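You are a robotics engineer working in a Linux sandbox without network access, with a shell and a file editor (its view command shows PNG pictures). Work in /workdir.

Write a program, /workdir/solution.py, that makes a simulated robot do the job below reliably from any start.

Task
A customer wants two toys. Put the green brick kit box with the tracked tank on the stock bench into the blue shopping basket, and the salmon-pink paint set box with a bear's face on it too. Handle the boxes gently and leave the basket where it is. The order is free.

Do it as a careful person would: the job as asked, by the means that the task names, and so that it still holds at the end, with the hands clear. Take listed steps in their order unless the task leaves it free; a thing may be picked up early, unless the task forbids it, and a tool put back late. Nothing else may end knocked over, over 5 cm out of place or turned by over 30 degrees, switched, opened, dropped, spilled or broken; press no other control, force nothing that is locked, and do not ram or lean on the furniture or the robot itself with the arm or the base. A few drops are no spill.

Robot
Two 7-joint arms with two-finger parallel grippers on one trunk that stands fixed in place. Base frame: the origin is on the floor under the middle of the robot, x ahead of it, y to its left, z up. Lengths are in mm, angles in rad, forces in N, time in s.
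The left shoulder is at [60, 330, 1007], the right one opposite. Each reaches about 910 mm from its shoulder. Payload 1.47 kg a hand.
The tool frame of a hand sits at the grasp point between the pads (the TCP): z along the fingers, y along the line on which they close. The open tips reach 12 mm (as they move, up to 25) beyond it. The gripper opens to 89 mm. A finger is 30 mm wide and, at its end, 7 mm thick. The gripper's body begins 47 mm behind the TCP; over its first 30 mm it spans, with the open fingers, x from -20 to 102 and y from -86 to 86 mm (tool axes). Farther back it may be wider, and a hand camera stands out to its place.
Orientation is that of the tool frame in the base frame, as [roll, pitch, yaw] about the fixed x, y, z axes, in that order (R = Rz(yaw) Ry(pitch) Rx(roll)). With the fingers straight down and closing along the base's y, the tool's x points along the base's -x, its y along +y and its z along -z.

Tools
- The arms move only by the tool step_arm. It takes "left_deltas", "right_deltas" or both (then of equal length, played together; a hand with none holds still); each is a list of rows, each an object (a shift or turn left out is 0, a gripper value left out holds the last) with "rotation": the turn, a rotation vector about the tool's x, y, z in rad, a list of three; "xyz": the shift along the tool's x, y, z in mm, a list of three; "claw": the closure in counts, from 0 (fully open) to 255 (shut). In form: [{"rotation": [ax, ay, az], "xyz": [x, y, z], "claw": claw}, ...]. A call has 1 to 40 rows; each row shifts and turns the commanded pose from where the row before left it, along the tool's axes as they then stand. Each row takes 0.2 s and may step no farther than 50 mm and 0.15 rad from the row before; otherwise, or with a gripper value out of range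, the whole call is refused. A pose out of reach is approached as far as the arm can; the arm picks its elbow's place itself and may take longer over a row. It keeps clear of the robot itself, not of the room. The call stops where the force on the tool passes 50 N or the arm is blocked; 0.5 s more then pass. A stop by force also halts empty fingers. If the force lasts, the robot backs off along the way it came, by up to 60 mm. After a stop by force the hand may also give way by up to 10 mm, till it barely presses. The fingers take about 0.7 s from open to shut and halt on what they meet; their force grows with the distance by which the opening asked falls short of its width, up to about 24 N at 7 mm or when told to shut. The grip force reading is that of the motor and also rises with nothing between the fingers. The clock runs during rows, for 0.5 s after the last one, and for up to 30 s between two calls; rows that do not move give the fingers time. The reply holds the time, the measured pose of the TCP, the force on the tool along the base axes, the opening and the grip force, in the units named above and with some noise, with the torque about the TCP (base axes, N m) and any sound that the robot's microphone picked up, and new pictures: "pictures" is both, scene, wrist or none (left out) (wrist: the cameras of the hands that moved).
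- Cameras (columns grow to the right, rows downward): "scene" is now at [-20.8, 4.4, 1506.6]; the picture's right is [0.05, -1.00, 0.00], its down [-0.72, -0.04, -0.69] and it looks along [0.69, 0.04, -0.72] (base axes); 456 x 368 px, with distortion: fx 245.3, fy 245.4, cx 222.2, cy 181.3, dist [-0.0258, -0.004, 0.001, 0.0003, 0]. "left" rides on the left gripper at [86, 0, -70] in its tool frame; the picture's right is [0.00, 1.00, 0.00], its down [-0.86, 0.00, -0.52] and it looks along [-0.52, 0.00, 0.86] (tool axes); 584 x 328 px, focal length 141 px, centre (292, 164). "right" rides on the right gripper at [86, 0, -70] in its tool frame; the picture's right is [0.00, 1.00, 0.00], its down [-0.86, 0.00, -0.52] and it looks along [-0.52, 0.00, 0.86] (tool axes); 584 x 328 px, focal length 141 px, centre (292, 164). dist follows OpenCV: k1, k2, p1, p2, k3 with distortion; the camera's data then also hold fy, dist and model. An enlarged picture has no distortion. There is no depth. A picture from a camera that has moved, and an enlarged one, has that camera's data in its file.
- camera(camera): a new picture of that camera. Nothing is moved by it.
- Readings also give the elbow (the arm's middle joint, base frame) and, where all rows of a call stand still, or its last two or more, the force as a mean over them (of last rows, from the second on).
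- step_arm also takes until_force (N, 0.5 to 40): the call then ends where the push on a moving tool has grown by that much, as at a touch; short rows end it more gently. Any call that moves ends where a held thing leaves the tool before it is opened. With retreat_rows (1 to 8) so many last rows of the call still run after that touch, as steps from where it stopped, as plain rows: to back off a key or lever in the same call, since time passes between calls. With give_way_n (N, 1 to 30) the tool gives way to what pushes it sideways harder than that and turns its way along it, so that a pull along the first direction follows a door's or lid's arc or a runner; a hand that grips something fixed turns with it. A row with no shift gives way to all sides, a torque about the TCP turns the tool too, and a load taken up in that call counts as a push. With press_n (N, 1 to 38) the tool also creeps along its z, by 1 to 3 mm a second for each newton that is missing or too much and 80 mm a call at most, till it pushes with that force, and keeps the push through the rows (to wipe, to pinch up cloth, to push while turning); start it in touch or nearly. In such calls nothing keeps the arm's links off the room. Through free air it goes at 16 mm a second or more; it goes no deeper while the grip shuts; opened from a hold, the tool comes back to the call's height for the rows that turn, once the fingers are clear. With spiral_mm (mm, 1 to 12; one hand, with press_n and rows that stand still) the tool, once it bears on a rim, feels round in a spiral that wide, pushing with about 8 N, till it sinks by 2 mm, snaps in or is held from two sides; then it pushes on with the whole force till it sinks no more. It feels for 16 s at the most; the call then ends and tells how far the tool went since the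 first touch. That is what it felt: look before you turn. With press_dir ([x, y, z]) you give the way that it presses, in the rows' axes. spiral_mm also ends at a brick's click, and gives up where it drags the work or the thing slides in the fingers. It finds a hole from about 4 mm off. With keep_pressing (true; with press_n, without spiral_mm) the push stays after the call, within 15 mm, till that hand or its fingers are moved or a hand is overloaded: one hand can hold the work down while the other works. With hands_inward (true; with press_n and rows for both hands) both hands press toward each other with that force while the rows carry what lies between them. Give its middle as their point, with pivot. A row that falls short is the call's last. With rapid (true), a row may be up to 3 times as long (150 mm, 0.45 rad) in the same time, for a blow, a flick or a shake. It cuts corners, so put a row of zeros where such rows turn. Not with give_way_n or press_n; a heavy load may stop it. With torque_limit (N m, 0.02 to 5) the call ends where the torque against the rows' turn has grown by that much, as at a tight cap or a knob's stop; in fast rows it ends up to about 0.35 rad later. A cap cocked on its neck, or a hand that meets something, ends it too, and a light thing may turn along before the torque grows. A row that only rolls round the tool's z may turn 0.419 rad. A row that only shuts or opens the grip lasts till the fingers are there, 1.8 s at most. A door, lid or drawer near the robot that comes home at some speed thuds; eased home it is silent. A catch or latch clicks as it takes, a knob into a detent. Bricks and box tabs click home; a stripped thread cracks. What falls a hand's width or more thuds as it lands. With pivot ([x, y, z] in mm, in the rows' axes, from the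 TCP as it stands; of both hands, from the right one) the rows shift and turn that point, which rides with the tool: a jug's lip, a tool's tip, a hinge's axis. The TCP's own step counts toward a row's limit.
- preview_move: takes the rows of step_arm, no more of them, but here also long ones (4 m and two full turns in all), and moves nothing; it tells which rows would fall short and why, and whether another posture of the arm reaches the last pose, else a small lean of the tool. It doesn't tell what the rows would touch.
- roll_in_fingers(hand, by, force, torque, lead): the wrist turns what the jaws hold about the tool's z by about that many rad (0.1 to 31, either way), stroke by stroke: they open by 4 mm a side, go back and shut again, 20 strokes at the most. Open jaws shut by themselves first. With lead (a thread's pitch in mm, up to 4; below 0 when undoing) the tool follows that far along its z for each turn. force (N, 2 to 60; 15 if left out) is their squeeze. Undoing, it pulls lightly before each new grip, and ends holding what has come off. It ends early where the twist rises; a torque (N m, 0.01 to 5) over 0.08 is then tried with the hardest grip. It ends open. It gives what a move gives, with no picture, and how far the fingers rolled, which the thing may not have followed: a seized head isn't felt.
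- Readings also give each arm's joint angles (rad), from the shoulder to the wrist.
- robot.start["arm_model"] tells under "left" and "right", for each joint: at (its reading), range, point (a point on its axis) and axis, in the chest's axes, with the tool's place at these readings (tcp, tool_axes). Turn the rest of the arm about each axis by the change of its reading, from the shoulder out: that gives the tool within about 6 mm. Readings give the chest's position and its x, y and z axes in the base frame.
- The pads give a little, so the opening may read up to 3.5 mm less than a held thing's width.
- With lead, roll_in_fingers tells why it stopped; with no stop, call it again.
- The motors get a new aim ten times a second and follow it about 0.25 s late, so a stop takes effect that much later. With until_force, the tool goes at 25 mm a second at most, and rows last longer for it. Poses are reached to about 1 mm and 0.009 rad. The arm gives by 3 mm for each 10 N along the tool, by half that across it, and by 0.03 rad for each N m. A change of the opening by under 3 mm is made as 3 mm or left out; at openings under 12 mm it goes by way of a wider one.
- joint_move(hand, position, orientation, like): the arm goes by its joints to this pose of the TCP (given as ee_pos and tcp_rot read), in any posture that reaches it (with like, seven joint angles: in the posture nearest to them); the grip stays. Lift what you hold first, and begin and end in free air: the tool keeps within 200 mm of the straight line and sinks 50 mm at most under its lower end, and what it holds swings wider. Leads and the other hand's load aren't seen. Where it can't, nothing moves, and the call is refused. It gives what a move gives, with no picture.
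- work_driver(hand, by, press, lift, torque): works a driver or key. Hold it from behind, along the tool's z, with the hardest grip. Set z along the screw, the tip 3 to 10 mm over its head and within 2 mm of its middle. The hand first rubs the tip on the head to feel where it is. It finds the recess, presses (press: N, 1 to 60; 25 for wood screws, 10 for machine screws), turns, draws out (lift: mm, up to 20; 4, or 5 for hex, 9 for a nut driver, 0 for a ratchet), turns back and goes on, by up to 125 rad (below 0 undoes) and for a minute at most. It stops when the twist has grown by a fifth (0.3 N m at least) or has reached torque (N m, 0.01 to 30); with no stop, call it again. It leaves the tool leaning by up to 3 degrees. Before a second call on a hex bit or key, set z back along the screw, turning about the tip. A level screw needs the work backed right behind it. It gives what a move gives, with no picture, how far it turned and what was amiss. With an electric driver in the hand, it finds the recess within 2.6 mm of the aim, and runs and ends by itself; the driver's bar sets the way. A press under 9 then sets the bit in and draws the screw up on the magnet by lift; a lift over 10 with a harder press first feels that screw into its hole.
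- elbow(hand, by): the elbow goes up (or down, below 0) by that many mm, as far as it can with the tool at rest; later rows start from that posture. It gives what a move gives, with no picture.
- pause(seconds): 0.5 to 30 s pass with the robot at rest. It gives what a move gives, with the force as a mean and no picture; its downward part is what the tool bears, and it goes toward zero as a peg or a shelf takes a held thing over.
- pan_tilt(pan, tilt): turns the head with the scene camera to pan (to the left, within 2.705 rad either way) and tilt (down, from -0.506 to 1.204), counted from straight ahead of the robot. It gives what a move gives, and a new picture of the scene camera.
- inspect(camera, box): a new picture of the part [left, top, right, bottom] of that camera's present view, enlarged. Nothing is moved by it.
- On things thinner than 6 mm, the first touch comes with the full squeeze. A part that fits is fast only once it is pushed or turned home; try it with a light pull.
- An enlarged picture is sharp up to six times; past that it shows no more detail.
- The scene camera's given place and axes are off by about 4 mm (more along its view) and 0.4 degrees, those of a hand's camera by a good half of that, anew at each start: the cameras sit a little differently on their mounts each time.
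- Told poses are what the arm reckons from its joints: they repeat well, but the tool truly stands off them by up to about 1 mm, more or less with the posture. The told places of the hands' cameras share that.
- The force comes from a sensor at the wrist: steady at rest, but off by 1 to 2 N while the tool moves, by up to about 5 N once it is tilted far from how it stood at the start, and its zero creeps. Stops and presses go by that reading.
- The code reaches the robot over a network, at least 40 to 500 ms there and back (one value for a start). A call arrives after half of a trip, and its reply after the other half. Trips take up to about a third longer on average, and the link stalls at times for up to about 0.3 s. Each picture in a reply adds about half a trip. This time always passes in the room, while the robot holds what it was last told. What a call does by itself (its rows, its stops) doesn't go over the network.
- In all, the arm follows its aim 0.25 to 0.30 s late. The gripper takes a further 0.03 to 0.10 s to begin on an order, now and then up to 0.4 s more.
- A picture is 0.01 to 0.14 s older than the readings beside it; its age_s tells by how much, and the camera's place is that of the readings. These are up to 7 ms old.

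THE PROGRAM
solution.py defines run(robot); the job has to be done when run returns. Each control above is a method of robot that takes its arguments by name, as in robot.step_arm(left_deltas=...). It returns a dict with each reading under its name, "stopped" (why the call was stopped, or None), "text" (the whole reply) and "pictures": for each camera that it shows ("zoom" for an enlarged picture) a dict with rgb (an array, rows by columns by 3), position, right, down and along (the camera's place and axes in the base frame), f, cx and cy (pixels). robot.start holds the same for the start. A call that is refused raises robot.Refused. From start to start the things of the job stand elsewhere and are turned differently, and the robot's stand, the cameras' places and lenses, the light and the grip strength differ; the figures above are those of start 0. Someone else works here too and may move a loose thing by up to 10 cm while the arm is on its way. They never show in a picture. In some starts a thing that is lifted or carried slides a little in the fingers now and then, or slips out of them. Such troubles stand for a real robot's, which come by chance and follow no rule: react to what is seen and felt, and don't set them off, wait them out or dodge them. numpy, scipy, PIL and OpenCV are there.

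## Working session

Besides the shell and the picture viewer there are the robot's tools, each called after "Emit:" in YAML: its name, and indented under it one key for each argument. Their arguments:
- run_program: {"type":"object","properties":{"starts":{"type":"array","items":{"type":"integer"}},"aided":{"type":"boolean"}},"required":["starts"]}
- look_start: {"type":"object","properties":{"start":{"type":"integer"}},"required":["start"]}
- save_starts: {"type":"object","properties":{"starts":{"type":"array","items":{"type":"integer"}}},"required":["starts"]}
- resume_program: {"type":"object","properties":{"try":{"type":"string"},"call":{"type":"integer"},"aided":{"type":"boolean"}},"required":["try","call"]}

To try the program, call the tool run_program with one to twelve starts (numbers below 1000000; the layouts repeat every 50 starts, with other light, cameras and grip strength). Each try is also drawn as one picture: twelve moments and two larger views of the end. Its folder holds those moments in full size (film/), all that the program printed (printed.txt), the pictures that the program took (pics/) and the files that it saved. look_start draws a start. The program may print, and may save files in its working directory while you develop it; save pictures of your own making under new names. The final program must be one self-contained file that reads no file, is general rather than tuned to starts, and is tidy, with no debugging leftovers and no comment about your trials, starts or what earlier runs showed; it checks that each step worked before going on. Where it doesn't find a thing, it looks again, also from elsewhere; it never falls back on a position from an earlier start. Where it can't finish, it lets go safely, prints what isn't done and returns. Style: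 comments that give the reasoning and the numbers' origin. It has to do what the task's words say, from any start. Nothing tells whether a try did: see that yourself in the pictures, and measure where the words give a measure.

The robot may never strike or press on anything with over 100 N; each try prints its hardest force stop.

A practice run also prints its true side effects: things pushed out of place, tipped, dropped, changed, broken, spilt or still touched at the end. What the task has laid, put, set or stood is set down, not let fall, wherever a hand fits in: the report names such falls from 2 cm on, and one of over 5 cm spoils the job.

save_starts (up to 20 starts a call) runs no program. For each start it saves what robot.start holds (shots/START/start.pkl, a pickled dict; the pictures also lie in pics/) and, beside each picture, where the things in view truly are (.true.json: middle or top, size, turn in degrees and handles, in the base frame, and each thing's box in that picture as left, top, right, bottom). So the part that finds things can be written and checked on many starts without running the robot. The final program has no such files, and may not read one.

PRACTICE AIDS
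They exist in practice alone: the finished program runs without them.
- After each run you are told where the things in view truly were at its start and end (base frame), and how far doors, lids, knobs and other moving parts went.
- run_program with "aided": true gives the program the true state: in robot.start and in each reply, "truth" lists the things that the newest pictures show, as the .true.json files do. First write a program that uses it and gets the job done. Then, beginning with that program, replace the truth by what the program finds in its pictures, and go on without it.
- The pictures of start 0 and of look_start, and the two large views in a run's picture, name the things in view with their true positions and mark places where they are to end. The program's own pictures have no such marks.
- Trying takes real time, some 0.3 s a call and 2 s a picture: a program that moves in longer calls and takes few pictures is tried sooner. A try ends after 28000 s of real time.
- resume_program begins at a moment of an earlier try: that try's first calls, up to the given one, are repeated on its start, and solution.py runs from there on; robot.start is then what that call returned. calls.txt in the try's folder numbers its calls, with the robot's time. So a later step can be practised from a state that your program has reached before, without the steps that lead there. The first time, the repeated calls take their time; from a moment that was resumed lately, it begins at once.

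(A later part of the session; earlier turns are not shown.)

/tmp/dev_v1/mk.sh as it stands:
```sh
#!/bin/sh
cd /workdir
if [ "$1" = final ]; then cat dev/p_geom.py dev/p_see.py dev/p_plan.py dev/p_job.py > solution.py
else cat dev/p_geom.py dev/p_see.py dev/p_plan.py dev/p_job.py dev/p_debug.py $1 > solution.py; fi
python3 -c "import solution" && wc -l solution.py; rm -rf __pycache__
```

```bash
cd /workdir; ls dev runs | head -120; wc -l dev/p_*.py; cat dev/mk.sh; cat dev/p_geom.py
```

```text
dev:
base.py
col.py
colstat.py
ed.py
logs.py
mk.sh
mont.py
p_aided.py
p_debug.py
p_geom.py
p_job.py
p_plan.py
p_raise.py
p_see.py
pr.sh
rect.py
summ.sh
t_all.py
t_fall.py
t_hand.py
t_handle.py
t_held.py
t_plan.py
t_prof.py
t_raise.py
t_see.py
t_show.py
x_drag.py
x_drop.py
x_few.py
x_fric.py
x_prev.py

runs:
002_start1
003_start0
004_start0
005_start0
005_start7
006_start1
006_start11
006_start7
007_start10
007_start11
007_start12
007_start13
007_start14
007_start2
007_start3
007_start4
007_start5
007_start6
007_start8
007_start9
008_start1
008_start15
008_start3
009_start50
009_start52
009_start54
009_start55
009_start56
009_start57
009_start58
009_start59
009_start60
009_start61
009_start62
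009_start63
010_start8
011_start8
012_start100
012_start101
012_start102
012_start103
012_start104
012_start105
012_start106
012_start108
012_start110
012_start112
012_start113
012_start114
013_start100
013_start103
013_start106
013_start108
013_start110
013_start112
013_start115
013_start116
013_start117
013_start118
014_start112
015_start115
016_start112
017_start101
018_start116
  169 dev/p_aided.py
   55 dev/p_debug.py
  169 dev/p_geom.py
  375 dev/p_job.py
  275 dev/p_plan.py
   78 dev/p_raise.py
  289 dev/p_see.py
 1410 total
#!/bin/sh
cd /workdir
if [ "$1" = final ]; then cat dev/p_geom.py dev/p_see.py dev/p_plan.py dev/p_raise.py dev/p_job.py > solution.py
else cat dev/p_geom.py dev/p_see.py dev/p_plan.py dev/p_raise.py dev/p_job.py dev/p_debug.py $1 > solution.py; fi
python3 -c "import solution" && wc -l solution.py; rm -rf __pycache__
from collections import namedtuple
from dataclasses import dataclass, replace
from functools import reduce
from itertools import product

import cv2
import numpy as np
from scipy.optimize import differential_evolution
from scipy.spatial.transform import Rotation

# ---------------------------------------------------------------------------
# The room and the robot (mm, rad, N)
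# ---------------------------------------------------------------------------
UP = np.array([0., 0., 1.])
BENCH_Z = 800.                      # top of the stock bench

# The basket, measured in pictures taken from straight above it. Its walls
# taper, and its two yellow handles lie folded on the rim.
FLOOR_Z = BENCH_Z + 3.
FLOOR_HALF = np.array([175., 110.])
MOUTH_HALF = np.array([208., 138.])
CORNER_RADIUS = 25.
RIM_Z = BENCH_Z + 230.              # highest point: the handles' hinges
CARRY_Z = RIM_Z + 35.               # a carried box's lowest corner: room for it to slide a little

SHOULDER = {"left": np.array([60., 330., 1007.]), "right": np.array([60., -330., 1007.])}
OTHER_HAND = {"left": "right", "right": "left"}
# From the arm model: the wrist joint lies 247 behind the TCP and 76 beside the
# tool's axis; upper arm and forearm span 649, of which the arm uses about 640.
WRIST_BACK, WRIST_ASIDE, ARM_SPAN = 247., 76., 636.

Toy = namedtuple("Toy", "name colour size weight")
BRICK_KIT = Toy("brick kit box", "green", (280., 60., 200.), 4.2)
PAINT_SET = Toy("paint set box", "salmon", (160., 53., 210.), 2.9)


def unit(v):
    return v / np.linalg.norm(v, axis=-1, keepdims=True)


def batches(items, size=100):
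    """The items in slices, which keeps the arrays that grow from them small."""
    return [items[k:k + size] for k in range(0, len(items), size)]


def wrap(angle):
    return (angle + np.pi) % (2 * np.pi) - np.pi


def turn(rotvec):
    """Rotation matrices of rotation vectors, for any leading shape."""
    rotvec = np.asarray(rotvec, float)
    flat = Rotation.from_rotvec(rotvec.reshape(-1, 3)).as_matrix()
    return flat.reshape(rotvec.shape[:-1] + (3, 3))


def yawed(yaw):
    return turn(np.asarray(yaw)[..., None] * UP)


FLAT = turn([np.pi / 2, 0., 0.])    # lays an upright box on its broad side


@dataclass
class Pose:
    """A place and a turn; both may carry the same leading axes."""
    p: np.ndarray
    R: np.ndarray

    def __matmul__(self, other):
        return Pose(self.p + (self.R @ other.p[..., None])[..., 0], self.R @ other.R)

    def __getitem__(self, index):
        return Pose(self.p[index], self.R[index])

    def __len__(self):
        return len(self.p)

    def inverse(self):
        back = np.swapaxes(self.R, -1, -2)
        return Pose(-(back @ self.p[..., None])[..., 0], back)

    def place(self, points):
        return self.p[..., None, :] + points @ np.swapaxes(self.R, -1, -2)

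    def local(self, points):
        return (points.reshape(-1, 3) @ self.R - self.p @ self.R).reshape(points.shape)

    def shifted(self, by):
        return Pose(self.p + by, self.R)

    @property
    def yaw(self):
        return np.arctan2(self.R[..., 1, 0], self.R[..., 0, 0])


def upright(x, y, z, yaw):
    return Pose(np.stack(np.broadcast_arrays(x, y, z), -1).astype(float), yawed(yaw))


def pointing(yaw, tilt):
    """Tool axes with the camera toward yaw and the fingers tilted that way from straight down."""
    return yawed(yaw) @ turn(np.multiply.outer(tilt, [0., -1., 0.])) @ np.diag([1., -1., -1.])


def beyond_outline(points, half, radius=0.):
    """How far points lie outside a rectangle or a block with rounded corners; below 0 inside."""
    beyond = [np.abs(points[..., k]) - (extent - radius) for k, extent in enumerate(half)]
    outside = np.sqrt(sum(np.maximum(part, 0) ** 2 for part in beyond))
    return outside + np.minimum(reduce(np.maximum, beyond), 0) - radius


@dataclass
class Box:
    """A toy's box. Its frame is in the middle of the face it rests on, with z up."""
    toy: Toy
    size: np.ndarray
    pose: Pose

    def distance(self, points):
        return beyond_outline(self.pose.local(points) - UP * self.size / 2, self.size / 2)

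    @property
    def corners(self):
        return self.pose.place(box_points(self.size))

    @property
    def middle(self):
        return self.pose.p + self.pose.R[:, 2] * self.size[2] / 2

    @property
    def stands(self):
        return self.pose.R[2, 2] > np.cos(.2)       # from 0.25 rad on it would tip


@dataclass
class Basket:
    """The basket. Its frame is in the middle of its floor, with x along its length."""
    pose: Pose

    def beyond_wall(self, points):
        """How far the points lie outside the inner wall at their own height."""
        local = self.pose.local(points)
        half = [np.interp(local[..., 2], [0, RIM_Z - FLOOR_Z], ends) for ends in zip(FLOOR_HALF, MOUTH_HALF)]
        return beyond_outline(local, half, CORNER_RADIUS)

    def holds(self, box):
        """Whether the box is down in the basket, and doesn't lie on its rim."""
        return self.beyond_wall(box.middle) < 0 and box.middle[2] < RIM_Z - 20

    def distance(self, points):
        # Wall and handle together are 19 thick; the grips on the short ends stand out by 27 more.
        beyond = self.beyond_wall(points)
        thick = np.where(np.abs(self.pose.local(points)[..., 1]) < 65, 46., 19.)
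        aside = np.maximum(-beyond, beyond - thick)
        above = points[..., 2] - RIM_Z
        return np.maximum(aside, above)


def box_points(size, counts=(2, 2, 2)):
    """A grid of points through a box, in its frame; by default its corners."""
    grid = np.meshgrid(*(np.linspace(-.5, .5, n) for n in counts), indexing="ij")
    return (np.stack(grid, -1).reshape(-1, 3) + UP / 2) * size


def resting(size, xy, z, R):
    """Poses of a box turned by R, the middle of its foot over xy and its lowest corner at z."""
    lowest = (box_points(size) @ R[..., 2, :, None]).min((-1, -2))
    return Pose(np.stack(np.broadcast_arrays(xy[..., 0], xy[..., 1], z - lowest), -1), R)
```

```bash
cd /workdir; cat dev/p_see.py
```

```text
# ---------------------------------------------------------------------------
# Seeing
#
# There is no depth, but the sizes are known. Each pixel is a ray with a colour,
# and a thing's pose is the one in which its model covers the rays of its own
# colour and none that show the bench behind it.
# ---------------------------------------------------------------------------
WORK_AREA = np.array([[260., -680.], [1060., 580.]])     # opposite corners of the bench top in reach
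WOOD = np.array([.28, -.52])        # log(R/G) and log(B/G) of the bench, without a colour cast
GRIPPER_ROW = 272                   # a hand camera sees the gripper's body from this row down
HANDLE_Z, HANDLE_HALF, HANDLE_CORNER = BENCH_Z + 222., np.array([219.5, 149.5]), 30.


def ramp(x, zero, one):
    return np.clip((x - zero) / (one - zero), 0, 1)


def within(points, area, margin=0.):
    return ((points[..., :2] > area[0] - margin) & (points[..., :2] < area[1] + margin)).all(-1)


class View:
    """A picture as a bundle of rays, each with the share of each colour that it sees.

    Colours are told by their ratios, which shade doesn't change, and relative to the
    bench's wood as this camera sees it, which takes out the cast.
    """

    def __init__(self, picture, wood=None):
        rgb = cv2.GaussianBlur(picture["rgb"].astype(np.float32), (0, 0), .6)
        rows, columns = np.indices(rgb.shape[:2]) + .5
        fx, fy = picture["f"], picture.get("fy", picture["f"])
        lens = np.array([[fx, 0, picture["cx"]], [0, fy, picture["cy"]], [0, 0, 1]])
        flat = cv2.undistortPoints(np.dstack([columns, rows]).reshape(-1, 1, 2), lens, picture.get("dist"))
        self.origin = np.asarray(picture["position"], float)
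        self.rays = unit(flat[:, 0] @ [picture["right"], picture["down"]] + picture["along"])

        log, bright, strongest = np.log(rgb + 4), rgb.mean(-1), rgb.max(-1)
        ratios = log[..., [0, 2]] - log[..., [1]]
        self.wood = wood or self.measure_wood(ratios.reshape(-1, 2), bright.ravel())
        red, blue = np.moveaxis(ratios - self.wood[0] + WOOD, -1, 0)
        # Measured (red, blue): green top (-.6, -.55), salmon top (.45, -.28), handles (.1, -1.1),
        # basket (.1, 1.3), white (.04, -.1), floor (-.02, -.25). The ramps lie between these.
        lit = ramp(strongest, 20, 35)
        salmon = ramp(red + blue, -.1, .04) * ramp(red, .18, .28) * ramp(blue, -.02, -.12) * ramp(strongest, 50, 80)
        green = ramp(red, -.08, -.22) * ramp(blue, -.08, -.22) * lit
        pale = ramp(red, .18, .12) * ramp(np.abs(blue + .14), .24, .16) * ramp(bright / self.wood[1], .85, 1.1)
        colours = {
            "green": green,
            # Wood seen through the basket's mesh blurs to specks of salmon.
            "salmon": cv2.morphologyEx(salmon, cv2.MORPH_OPEN, np.ones((3, 3))),
            "yellow": ramp(red + blue, -.38, -.58) * ramp(np.abs(red - .1), .2, .12) * ramp(bright, 50, 90),
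            "blue": ramp(blue, .1, .4) * ramp(red, -.3, -.15),
            "wood": ramp(np.hypot(red - WOOD[0], (blue - WOOD[1]) / 1.3), .17, .09) * lit,
            "white": pale * (1 - green),
            "dark": ramp(strongest, 55, 35),
        }
        on_hand = "dist" not in picture
        hidden = on_hand & (rows > GRIPPER_ROW)
        self.colours = {name: np.where(hidden, name == "dark", share).ravel() for name, share in colours.items()}

    def measure_wood(self, ratios, bright):
        """The ratios and the brightness that prevail on the bench top."""
        on_bench = within(self.at_height(BENCH_Z), WORK_AREA, -60.) & (bright > 70)
        wood = WOOD, 130.
        for radius in (.28, .15, .08):
            alike = on_bench & (np.linalg.norm(ratios - wood[0], axis=-1) < radius)
            if alike.sum() > 1000:
                wood = np.median(ratios[alike], 0), np.median(bright[alike])
        return wood

    def at_height(self, z, chosen=slice(None)):
        """Where the rays come down to z; far away for those that don't."""
        rays = self.rays[chosen]
        return self.origin + rays * ((z - self.origin[2]) / np.minimum(rays[:, 2], -1e-3))[:, None]

    def covered_by(self, box, margin=0.):
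        grown = box.pose.shifted(-margin * box.pose.R[:, 2])
        return np.isfinite(meeting(box.size + 2 * margin, grown[None], self.origin, self.rays)[0][0])


def some(chosen, count):
    """The indices of up to count of the chosen."""
    return np.random.default_rng(0).permutation(np.flatnonzero(chosen))[:count]


def scattered(middle, spread, count):
    return middle + np.random.default_rng(0).uniform(-1, 1, (count, len(spread))) * spread


def best_of(score, guesses, margin):
    """The parameters with the highest score, and that score, bred from the best of the guesses."""
    guesses = guesses[np.argsort(-score(guesses))[:40]]
    bounds = np.stack([guesses.min(0) - margin, guesses.max(0) + margin], 1)
    found = differential_evolution(lambda x: -score(x.T), bounds, strategy="randtobest1bin", init=guesses, seed=0,
                                   maxiter=10 * len(bounds), tol=0, recombination=.9, polish=False,
                                   vectorized=True, updating="deferred")
    return found.x, -found.fun


def meeting(size, poses, origin, rays):
    """For each pose of a box and each ray: how far along it the box begins, and whether with its top."""
    start = np.float32(np.einsum("ni,nik->kn", origin - poses.p, poses.R) - (UP * size / 2)[:, None])
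    pace = 1 / (np.float32(poses.R.transpose(2, 0, 1)) @ np.float32(rays.T) + 1e-9)
    middle, half = pace * -start[..., None], np.abs(pace) * np.float32(size / 2)[:, None, None]
    planes = middle - half
    enter, leave = planes.max(0), (middle + half).min(0)
    return np.where(leave > np.maximum(enter, 0), enter, np.inf), enter == planes[2]


def basket_depth(basket, origin, rays):
    """How far along each ray the basket's wall or floor is; 0 for rays that miss it."""
    depths = (np.linspace(RIM_Z, FLOOR_Z, 29) - origin[2]) / np.minimum(rays[:, 2:], -1e-3)
    beyond = basket.beyond_wall(origin + rays[:, None] * depths[..., None])
    met = (np.abs(beyond - 5) < 18) | (np.sign(beyond) != np.sign(beyond[:, :1]))
    met[:, -1] |= beyond[:, -1] < 0
    return np.where(met.any(1), depths[np.arange(len(rays)), met.argmax(1)], 0)


class Evidence:
    """What some rays of a view say for and against a toy's box covering them, in pixels."""

    def __init__(self, view, toy, basket, chosen, count=3000):
        taken = some(chosen, count)
        seen = {name: share[taken] for name, share in view.colours.items()}
        self.origin, self.rays = view.origin, view.rays[taken]
        self.pixels = chosen.sum() / max(len(taken), 1)
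        # Labels and glare are white and the fingers dark. The sides bear pictures in all
        # colours (the tank is partly yellow), while the top is plain.
        own = seen[toy.colour]
        behind = seen["wood"] + seen["blue"] + seen["yellow"] * (toy is not BRICK_KIT)
        rest = np.clip(1 - own - behind - seen["white"] - seen["dark"], 0, 1)
        self.on_side = own + .4 * seen["white"] + .2 * rest - behind
        self.on_top = self.on_side - .9 * rest
        # The basket speaks against a box only where the box would be in front of it.
        self.depth = np.full(len(taken), 1e4)
        of_basket = seen["blue"] + seen["yellow"] > .3
        self.depth[of_basket] = basket_depth(basket, self.origin, self.rays[of_basket])

    def score(self, size, poses):
        scores = []
        for k in range(0, len(poses.p), 50):
            depth, top = meeting(size, poses[k:k + 50], self.origin, self.rays)
            scores.append(np.where(depth < self.depth, np.where(top, self.on_top, self.on_side), 0).sum(1))
        return np.concatenate(scores) * self.pixels


def plausibility(evidence, size, poses, basket):
    """The evidence for each pose of a box, less 40 pixels for each mm that it would cut into the basket's wall."""
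    points = poses.place(box_points(size, (4, 2, 3)))
    beyond = np.where(points[..., 2] < RIM_Z, basket.beyond_wall(points), 0)
    cut = np.minimum(beyond.max(-1), -beyond.min(-1))
    return sum(e.score(size, poses) for e in evidence) - 40 * np.maximum(cut - 8, 0)


def agreement(views, box, basket):
    """How well the views show the box: the share of its own colour and its labels, less that of wood."""
    own, white, wood, count = 0, 0, 0, 0
    for view in views:
        seen = {name: share[view.covered_by(box)] for name, share in view.colours.items()}
        own, white, wood = own + seen[box.toy.colour].sum(), white + seen["white"].sum(), wood + seen["wood"].sum()
        count += np.clip(1 - seen["dark"] - seen["blue"], 0, 1).sum()
    return (own + min(white, own) - wood) / max(count, 300)


def on_bench(size, xy, R):
    """Poses of a box that is turned by R and lies on the bench with its middle over xy."""
    return resting(size, xy[..., :2] - R[..., :2, 2] * size[2] / 2, BENCH_Z, R)


def refit_box(views, box, basket, shift, swing, roll=0.):
    """The box at its best place, yaw and sideways roll near the given ones, and its score."""
    evidence = [Evidence(view, box.toy, basket, view.covered_by(box, shift + 20)) for view in views]

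    def poses(x):
        R = yawed(x[:, 2]) @ box.pose.R @ turn(x[:, 3:] * [1, 0, 0])
        return on_bench(box.size, box.middle[:2] + x[:, :2], R)

    spread = np.array([shift, shift, swing, roll])
    x, score = best_of(lambda x: plausibility(evidence, box.size, poses(x), basket),
                       scattered(0, spread, 800 if roll else 400), spread / 2)
    return replace(box, pose=poses(x[None])[0]), score


def best_attitude(views, toy, place, basket):
    """The toy's box near a place: upright, on end, flat or leaning, whichever fits best."""
    size, fits = np.array(toy.size), []
    # An unlikely attitude has to fit clearly better, a freer one too, as it gains by chance.
    for size, R, roll, weight in ((size, np.eye(3), 0., 1.), (size[::-1], np.eye(3), 0., .93), (size, FLAT, 0., .95),
                                  (size, np.eye(3), 1.4, .85), (size[::-1], np.eye(3), 1.4, .85)):
        rough, _ = refit_box(views, Box(toy, size, on_bench(size, place, R)), basket, 110., np.pi / 2, roll)
        fit, score = refit_box(views, rough, basket, 25., .2, roll / 7)
        fits.append((weight * score, fit))
    FITS.append(fits)
    return max(fits, key=lambda fit: fit[0])[1]


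FITS = []


def find_box(views, toy, basket):
    """The toy's box, anywhere on the bench or in the basket; None if the views don't show it."""
    size, rng = np.array(toy.size), np.random.default_rng(0)
    places, evidence = [], []
    for view in views:
        over_bench = within(view.at_height(BENCH_Z + 100), WORK_AREA, 100.)
        own = some(over_bench & (view.colours[toy.colour] > .5), 600)
        places.append(view.at_height(BENCH_Z + rng.uniform(40, 200, len(own)), own))
        evidence.append(Evidence(view, toy, basket, over_bench, 6000))
    places = np.concatenate(places)
    places = places[within(places, WORK_AREA)]
    yaws = yawed(rng.uniform(0, np.pi, len(places)))
    found = []
    if len(places):
        scores = np.max([sum(e.score(size, on_bench(size, places, R)) for e in evidence) for R in (yaws, yaws @ FLAT)], 0)
    # Goods on the shelves have these colours too, so the best few places are tried.
    while len(places) and len(found) < 6:
        best = places[scores.argmax()]
        box = best_attitude(views, toy, best, basket)
        found.append((agreement(views, box, basket), box))
        if found[-1][0] > .5:
            break
        far = np.linalg.norm((places - best)[:, :2], axis=1) > 170
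        places, scores = places[far], scores[far]
    return max(found + [(.35, None)], key=lambda fit: fit[0])[1]


def refit_held(view, box, tool, basket):
    """The box in the hand, where it can only slide and turn in the plane of the pads."""
    evidence = Evidence(view, box.toy, basket, view.covered_by(box, 25.), 4000)
    grip = box.pose.local(tool.p)

    def poses(x):
        R = turn(x[:, 3:] @ [[0, 1, 0], [0, 0, 1]])
        return box.pose @ Pose(grip + x[:, :3] - R @ grip, R)

    def score(x):
        # The brick kit's ends are out of the picture, so of equal fits the least slide is taken.
        share = evidence.score(box.size, poses(x)) / evidence.pixels / len(evidence.rays)
        return share - .006 * np.abs(x / [30, 30, 60, .6, .3]).sum(1)

    # The shift and the turn across the pads only take up the error of the camera's mount.
    spread = np.array([8, 3, 25, .3, .02])
    x, _ = best_of(score, scattered([0, 0, -15, 0, 0], spread, 600), spread)
    return replace(box, pose=poses(x[None] * [1, 0, 1, 1, 0])[0])


def handle_points(view):
    """The yellow that a view shows at the handles' height, one point to each 4 mm square."""
    points = view.at_height(HANDLE_Z, view.colours["yellow"] > .5)[:, :2]
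    return 4 * np.unique(np.round(points[within(points, WORK_AREA, 200.)] / 4), axis=0)


def fit_handles(points, guess, shift, swing):
    """The basket near a guess whose folded handles pass through most of the points, and how many."""
    middle, spread = np.append(guess.p[:2], guess.yaw), np.array([shift, shift, swing])
    points = points[some(np.linalg.norm(points - middle[:2], axis=1) < 420, 2000)]

    def score(x):
        local = (points - x[:, None, :2]) @ yawed(x[:, 2])[:, :2, :2]
        return (1 / (1 + (beyond_outline(local, HANDLE_HALF, HANDLE_CORNER) / 12) ** 2)).sum(1)

    (x, y, yaw), count = best_of(score, scattered(middle, spread, 600), spread / 4)
    return Basket(upright(x, y, FLOOR_Z, yaw)), count


def find_basket(view):
    """The basket, anywhere on the bench; None if the view doesn't show it."""
    blue = view.at_height(BENCH_Z + 130, view.colours["blue"] > .9)
    blue = blue[within(blue, WORK_AREA)]
    if len(blue) < 500:
        return None
    points = handle_points(view)
    basket, count = max((fit_handles(points, upright(*np.median(blue, 0), yaw), 110., np.pi / 6)
                         for yaw in np.radians([-60, 0, 60])), key=lambda fit: fit[1])
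    return basket if count > 120 else None      # seen whole, the handles give 230 and more


def bench_around(view, box):
    """How far ahead the bench's front edge is, and what lies on it near a box, a point to each 10 mm square."""
    points, wood = view.at_height(BENCH_Z), view.colours["wood"]
    near = within(points, np.array([[150., box.middle[1] - 400], [1000., box.middle[1] + 400]])) & ~view.covered_by(box, 15.)
    ahead = np.flatnonzero(near & (view.colours["blue"] < .5) & (points[:, 0] < 450))
    ahead = ahead[np.argsort(points[ahead, 0])]
    edge = points[ahead[np.cumsum((wood - .3 + .25 * view.colours["dark"])[ahead]).argmin()], 0]
    things = near & (wood + view.colours["dark"] < .1) & (points[:, 0] > edge + 15)
    return edge, 10 * np.unique(np.round(points[things] / 10), axis=0)
```

```bash
cd /workdir; cat dev/p_plan.py dev/p_raise.py
```

```text
# ---------------------------------------------------------------------------
# Planning
#
# A box is gripped across its thickness from above and stays upright. It rises
# in a column over its place, crosses above the rim and sinks in a column in
# the basket. With the fingers straight down an arm reaches only 690 mm, so far
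# places need a tilted hand, a grip nearer the box's end, or a box that leans
# toward the robot. Each of these has a cost, as has a narrow gap; the cheapest
# plan is taken.
# ---------------------------------------------------------------------------
PICK_GAP = 24.        # the fingers come down this much wider than the box ...
RELEASE_GAP = 12.     # ... and open by this much in the basket, where room is short
STATIONS = np.linspace(0, 1, 6)     # where a column is checked, from its foot to its top

# Shapes of a column: the box's sideways lean at the foot, and its lean and its shift toward the
# shoulder at the top. The boxes tip at 14 degrees, so from 6 they settle back upright.
SHAPES = np.array([(*np.radians([foot, top]), 0) for foot in (0, 3, 6) for top in (0, 10, 20, 30) if top >= foot]
                  + [(0, 0, shift) for shift in (50, 100, 150)])


def hand_spheres(opening):
    """Spheres (x, y, z, radius in the tool frame) that cover the hand, from pictures of it."""
    side = opening / 2
    half = [(x, side + 6, z, 8) for x in (-9, 9) for z in (-10, 13)]                # finger
    half += [(0, side + 11, -27, 12), (0, side + 25, -44, 12), (0, side / 2 + 54, -62, 12)]  # linkage
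    half += [(0, 28, -72, 27), (0, 18, -125, 37)]                                   # body
    middle = [(-42, 0, -103, 25), (90, 0, -86, 25), (0, 0, -190, 45), (0, 0, -250, 55)]  # block, camera, wrist
    return np.array(half + [(x, -y, z, r) for x, y, z, r in half] + middle, float)


def grips(box):
    """The ways to hold a box: for each tilt and place along it, the holds from deep to shallow."""
    length, _, height = box.size
    for tilt in np.radians([0, 15, 28, 38, 46, 53, 60]):
        for offset in length * np.array([0, .09, .18, .27]):
            # As deep as the hand allows, 5 mm short of its inner links (17 aside, 36 behind
            # the TCP) and of its block (58 aside, 85 behind) where that is over the box.
            deepest = 36 * np.cos(tilt) - 17 * np.sin(tilt) - 5
            if offset + 58 * np.cos(tilt) + 85 * np.sin(tilt) < length / 2 + 12:
                deepest = min(deepest, 85 * np.cos(tilt) - 58 * np.sin(tilt) - 5)
            yield [Pose(np.array([-offset, 0, height - depth]), pointing(0., tilt))
                   for depth in np.arange(deepest, -3, -10)]


def grip_cost(box, hold):
    """A shallow grip leaves little room for sliding, and the pads hold about 0.4 N m."""
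    return ((31 - box.size[2] + hold.p[2]) / 16) ** 2 + (hold.p[0] * box.toy.weight / 150) ** 2


def backed_off(tool, by=75.):
    """The pose from which the fingers come onto a box: above it and back along the fingers."""
    up = np.cross(tool.R[..., 1], np.cross(UP, tool.R[..., 1]))    # upward in the plane of the box
    return tool.shifted(by * unit(unit(up) - tool.R[..., 2]))


def column(size, spots, shapes, hand):
    """The poses of a box on its way up from upright spots; axes: spot, shape, station."""
    spots, (foot, top, shift), share = spots[:, None, None], shapes.T[..., None, None], STATIONS[:, None]
    home = unit((SHOULDER[hand] - spots.p) * [1, 1, 0])
    axis, along = np.cross(UP, home), spots.R[..., 0]
    roll_axis = along * np.sign((axis * along).sum(-1, keepdims=True))
    R = turn(roll_axis * foot * (1 - share) + axis * top * share) @ spots.R
    z = spots.p[..., 2]
    return resting(size, spots.p + home * shift * share, z + (CARRY_Z - z) * STATIONS, R)


def nearer_hand(place):
    return "left" if place[1] > 0 else "right"


def wrist_place(tool, hand):
    """Where the wrist joint is, with the arm bent toward it the short way."""
    fingers = tool.R[..., 2]
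    behind = tool.p - WRIST_BACK * fingers
    home = SHOULDER[hand] - behind
    return behind + WRIST_ASIDE * unit(home - fingers * (home * fingers).sum(-1, keepdims=True))


def arm_span(tool, hand):
    return np.linalg.norm(wrist_place(tool, hand) - SHOULDER[hand], axis=-1)


def drawn_in(tool, hand):
    """The pose, moved level toward the shoulder until it is well in reach."""
    while arm_span(tool, hand) > ARM_SPAN - 10 and np.hypot(*(tool.p - SHOULDER[hand])[:2]) > 300:
        tool = tool.shifted(5 * unit((SHOULDER[hand] - tool.p) * [1, 1, 0]))
    return tool


def forearm_points(tool, hand):
    """The wrist and two points toward the elbow, which stands up from the line to the shoulder."""
    wrist = wrist_place(tool, hand)
    rise = np.sqrt(np.maximum(649 ** 2 - arm_span(tool, hand) ** 2, 0)) / 2
    elbow = (wrist + SHOULDER[hand]) / 2 + .7 * rise[..., None] * UP
    return np.stack([wrist + share * (elbow - wrist) for share in (0, .3, .6)], -2)


def reach_cost(tool, hand):
    """Grows toward the stretched arm and toward the folded one (which spans 140)."""
    span = arm_span(tool, hand)
    cost = (np.maximum(span - 585, 0) / 35) ** 2 + (np.maximum(290 - span, 0) / 50) ** 2
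    return np.where(span > ARM_SPAN, np.inf, cost)


def twist_cost(place, yaw, hand):
    """The last joint turns 175 degrees either way from the camera facing outward."""
    outward = place - SHOULDER[hand]
    twist = np.abs(wrap(yaw - np.arctan2(outward[..., 1], outward[..., 0])))
    return np.where(twist > 2.1, np.inf, .15 * twist ** 2)


def gap_cost(gap):
    """Places are known to about 4 mm; from 28 on a gap is no concern."""
    return np.where(gap < 4, np.inf, (np.maximum(28 - gap, 0) / 9) ** 2)


def clearance(points, obstacles, radius=0.):
    return np.min([(thing.distance(points) - radius).min(-1) for thing in obstacles], 0)


def column_costs(box, spots, holds, hand, obstacles, picking):
    """The cost of each spot with each hold, and the shape of column that gives it."""
    poses = column(box.size, spots, SHAPES, hand)
    edges = box_points(box.size, (5, 2, 4))
    gap = clearance(poses.place(edges), obstacles).min(-1)
    if picking:
        # It may stand as close to its neighbour as it likes, as long as it comes no closer.
        gap = gap + np.maximum(12 - clearance(box.pose.place(edges), obstacles), 0)
    base = gap_cost(gap) + twist_cost(spots.p, spots.yaw, hand)[:, None]
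    # Should a leaning box slip, it lands on its side, which over the bench is the worse.
    base += SHAPES @ ([1e4, 20, .004] if picking else [50, 6, .01])
    spheres = hand_spheres(box.size[1] + (PICK_GAP if picking else RELEASE_GAP))
    costs = np.full((len(holds),) + base.shape, np.inf)
    open_ways = np.nonzero(np.isfinite(base))
    poses, base = poses[open_ways], base[open_ways]
    for cost, hold in zip(costs, holds):
        tool = poses @ hold
        total = base + reach_cost(tool, hand).max(-1)
        near = np.isfinite(total)
        foot = tool[near, 0]
        gap = clearance(forearm_points(foot, hand), obstacles, 55.)
        for pose in (foot, backed_off(foot, 35.)):
            gap = np.minimum(gap, clearance(pose.place(spheres[:, :3]), obstacles, spheres[:, 3]))
        total[near] += .5 * gap_cost(gap + 4)
        cost[open_ways] = total
    return costs.min(-1).T, costs.argmin(-1).T


def basket_spots(size, basket):
    """Upright poses of a box all over the basket's floor, at least 6 mm from its edge."""
    spots = []
    for yaw in np.radians(np.arange(0, 360, 7.5 if size[0] > 2 * FLOOR_HALF[1] else 15.)):
        room = FLOOR_HALF - 6 - np.abs(yawed(yaw)[:2, :2]) @ size[:2] / 2
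        if room.min() > 0:
            x, y = (np.linspace(-r, r, 1 + 2 * min(int(r / 6) + 1, 6)) for r in room)
            spots += [(a, b, yaw) for a in x for b in y]
    x, y, yaw = np.array(spots).T
    return basket.pose @ upright(x, y, 0., yaw)


def footprint_gaps(a, half_a, b, half_b):
    """The gap between each rectangle a and each rectangle b, along the best separating axis."""
    apart = b.p[None, :, :2] - a.p[:, None, :2]
    between = b.yaw[None, :] - a.yaw[:, None]
    cos, sin = np.abs(np.cos(between)), np.abs(np.sin(between))
    gaps = []
    for axes, own, other in ((a.R[:, None], half_a, half_b), (b.R[None, :], half_b, half_a)):
        for k in (0, 1):
            gaps.append(np.abs((apart * axes[..., :2, k]).sum(-1)) - own[k] - other[k] * cos - other[1 - k] * sin)
    return np.max(gaps, 0)


@dataclass
class Pick:
    hand: str
    hold: Pose          # the tool in the box's frame
    pose: Pose          # the box once gripped, its x toward the hand camera's side
    shape: int
    cost: float


@dataclass
class Place:
    pick: Pick
    pose: Pose          # the box where it is to stand
    shape: int
    cost: float         # with that of the pick


def gripped_pose(box, hold, yaw):
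    """The box turned to yaw about the point where it is held."""
    flip = np.pi * (np.abs(wrap(yaw - box.pose.yaw)) > np.pi / 2)
    point = (box.pose @ upright(0., 0., 0., flip) @ hold).p
    return Pose(point - yawed(yaw) @ hold.p, yawed(yaw))


def picks_of(box, hand, obstacles):
    """For each hold that can be taken, the cheapest way to take it."""
    # Open fingers fit over a box that is askew by up to 0.4 rad and turn it as they shut.
    # That brings a far box which stands across the arm into reach.
    askew = np.tile([0, -.2, .2, -.4, .4], 2)
    yaws = box.pose.yaw + askew + np.repeat([0, np.pi], 5)
    picks = []
    for holds in filter(None, grips(box)):
        poses = gripped_pose(box, holds[0], yaws)
        costs, shapes = column_costs(box, poses, holds, hand, obstacles, True)
        costs += 35 * np.abs(askew)[:, None] + [grip_cost(box, hold) for hold in holds]
        k, h = np.unravel_index(costs.argmin(), costs.shape)
        if np.isfinite(costs[k, h]):
            picks.append(Pick(hand, holds[h], poses[k], shapes[k, h], costs[k, h]))
    return picks


def clear_of(spots, size, other):
    """The spots that another box leaves, and what their nearness to it costs."""
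    # On top of a box that has fallen over in the basket there is room too, but the floor is better.
    rises = np.arange(0., 100., 10.)
    points = spots.place(box_points(size, (9, 3, 3)))[:, None] + rises[:, None, None] * UP
    costs = gap_cost(clearance(points, [other]) - 3) + 3 * rises
    free, lowest = np.isfinite(costs).any(1), np.isfinite(costs).argmax(1)
    return spots.shifted(rises[lowest, None] * UP)[free], costs[free, lowest[free]]


def places_of(box, picks, basket, others):
    """For each spot in the basket that one of these picks (of one hand) can serve, the cheapest way."""
    places, holds = [], [pick.hold for pick in picks]
    for spots in batches(basket_spots(box.size, basket)) if picks else []:
        spots, crowding = clear_of(spots, box.size, *others) if others else (spots, np.zeros(len(spots)))
        if len(spots):
            costs, shapes = column_costs(box, spots, holds, picks[0].hand, [basket] + others, False)
            costs += crowding[:, None] + [pick.cost for pick in picks]
            places += [Place(picks[k], spots[s], shapes[s, k], costs[s, k])
                       for s, k in enumerate(costs.argmin(1)) if np.isfinite(costs[s, k])]
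    return places


def stacked(poses):
    return Pose(np.array([pose.p for pose in poses]), np.array([pose.R for pose in poses]))


def leaving_room(plans, box, next_plans, next_box):
    """Each plan's cost together with that of the best plan that it leaves for the next box."""
    next_spots = stacked([plan.pose for plan in next_plans])
    fingers = Pose(stacked([plan.pose @ plan.pick.hold for plan in next_plans]).p, next_spots.R)
    finger_half = np.array([30., (next_box.size[1] + RELEASE_GAP) / 2 + 18])
    half, later = box.size[:2] / 2, []
    for spots in batches(stacked([plan.pose for plan in plans])):
        cost = (gap_cost(footprint_gaps(spots, half, next_spots, next_box.size[:2] / 2) - 3)
                + .5 * gap_cost(footprint_gaps(spots, half, fingers, finger_half) - 3))
        later.append((cost + [plan.cost for plan in next_plans]).min(1))
    return np.concatenate(later) + [plan.cost for plan in plans]


def plans_for(box, basket, others):
    """All ways to bring a box into the basket with the nearer hand or, failing that, the other."""
    for hand in (nearer_hand(box.middle), OTHER_HAND[nearer_hand(box.middle)]):
        plans = places_of(box, picks_of(box, hand, [basket] + others), basket, others)
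        if plans:
            break
    return plans


def best_plan(box, basket, others):
    """The cheapest way for this box that leaves room for one that is still to come; None if there is none."""
    plans = plans_for(box, basket, others)
    if not plans:
        return None
    costs = np.array([plan.cost for plan in plans])
    for other in others:
        later = [] if basket.holds(other) else plans_for(other, basket, [])
        if later:
            costs = np.minimum(leaving_room(plans, box, later, other), costs + 1000)
    return plans[costs.argmin()]


# ---------------------------------------------------------------------------
# Planning for a box that has fallen flat
#
# Lying, it is too wide for a gripper. So both hands, shut, pinch it from two
# sides near one edge and swing that edge up. Where the farther hand can't get
# at it, the nearer one first draws it along the bench with a fingertip.
# ---------------------------------------------------------------------------
FINGERTIP = np.array([15., 0., 24.])      # in the tool frame: the shut fingers' edge on the camera's side


@dataclass
class Raising:
    shift: np.ndarray   # by this the box first has to be drawn
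    paths: dict         # each hand's poses, from the lying box to the standing one
    cost: float


def fingertip_paths(points, yaws, hand, obstacles):
    """For each path of points: the cheapest way to follow it with a fingertip, and its cost."""
    yaws, tilts = (grid.ravel() for grid in np.meshgrid(yaws, np.radians([20, 35, 50])))
    R = pointing(yaws, tilts)[:, None]
    tool = Pose(points[:, None] - R @ FINGERTIP, np.broadcast_to(R, (len(points), len(R)) + points.shape[1:] + (3,)))
    spheres = hand_spheres(0.)
    gap = np.minimum(clearance(tool.place(spheres[:, :3]), obstacles, spheres[:, 3]),
                     clearance(forearm_points(tool, hand), obstacles, 55.))
    # The arms' own mounts reach to 130 ahead.
    gap = np.minimum(gap, wrist_place(tool, hand)[..., 0] - 130)
    costs = (reach_cost(tool, hand) + gap_cost(gap) + twist_cost(tool.p, yaws[:, None], hand)).max(-1)
    return tool[np.arange(len(points)), costs.argmin(1)], costs.min(1)


def drawing_costs(box, shifts, obstacles, edge, clutter):
    """What it costs to draw a lying box straight along by each shift."""
    outline = box.pose.place(box_points(box.size, (7, 2, 7)))
    way = shifts[:, None, None] * np.linspace(0, 1, 11)[1:, None, None]
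    gap = clearance(outline + way, obstacles).min(-1) + max(14 - clearance(outline, obstacles), 0)
    swept = (box.distance(clutter + 20 * UP - way) < 0).any(1).sum(-1)
    length = np.linalg.norm(shifts, axis=1)
    cost = np.where(length > 0, 6 + length / 100 + .3 * gap_cost(gap) + .5 * swept, 0)
    return np.where((length > 0) & (box.middle[0] + shifts[:, 0] < edge + 50), np.inf, cost)


def swing_up(box, quarter, slide):
    """The size and the poses of a lying box as it swings up onto one of its four narrow faces."""
    size = box.size[::-1] if quarter % 2 else box.size
    share = np.linspace(0, 1, 13)[:, None]
    R = yawed(box.pose.yaw + quarter * np.pi / 2) @ turn((1 - share) * [np.pi / 2, 0, 0])
    # The edge that it turns on may at first slide toward the hands, by a share of its height.
    hinge = box.middle * [1, 1, 0] + BENCH_Z * UP + R[0, :, 2] * size[2] * (slide * np.minimum(1.5 * share, 1) - .5)
    return size, Pose(hinge + R[..., 1] * size[1] / 2, R)


def best_raising(box, obstacles, edge, clutter):
    """The cheapest way to stand a lying box up; None if there is none."""
    grid = np.mgrid[-450:31:30., -300:301:30., 0:1].reshape(3, -1).T
    plans = []
    for shifts in batches(grid, 20):
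        drawing = drawing_costs(box, shifts, obstacles, edge, clutter)
        shifts, drawing = shifts[np.isfinite(drawing)], drawing[np.isfinite(drawing)]
        for quarter, slide in product(range(4), (0, .3, .6)) if len(shifts) else []:
            size, poses = swing_up(box, quarter, slide)
            along = poses.R[0, :, 0]
            if abs(along[1]) < .55:     # the hands have to come from the left and the right
                continue
            standing = poses[-1].place(box_points(size, (5, 2, 4))) + shifts[:, None]
            costs = drawing + 2 * slide + gap_cost(clearance(standing, obstacles) - 10)
            costs += gap_cost(standing[..., 0].min(1) - edge)
            paths = {}
            for hand, side in zip(SHOULDER, np.sign(along[1]) * np.array([1, -1])):
                points = poses.place(np.array([[side * size[0] / 2, 0, size[2] - 25]]))[:, 0] + shifts[:, None]
                yaws = np.arctan2(*-side * along[1::-1]) + np.radians([-50, -25, 0, 25, 50])
                paths[hand], cost = fingertip_paths(points, yaws, hand, obstacles)
                costs += cost
            k = costs.argmin()
            plans.append(Raising(shifts[k], {hand: path[k] for hand, path in paths.items()}, costs[k]))
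    return min((plan for plan in plans if np.isfinite(plan.cost)), key=lambda plan: plan.cost, default=None)
```

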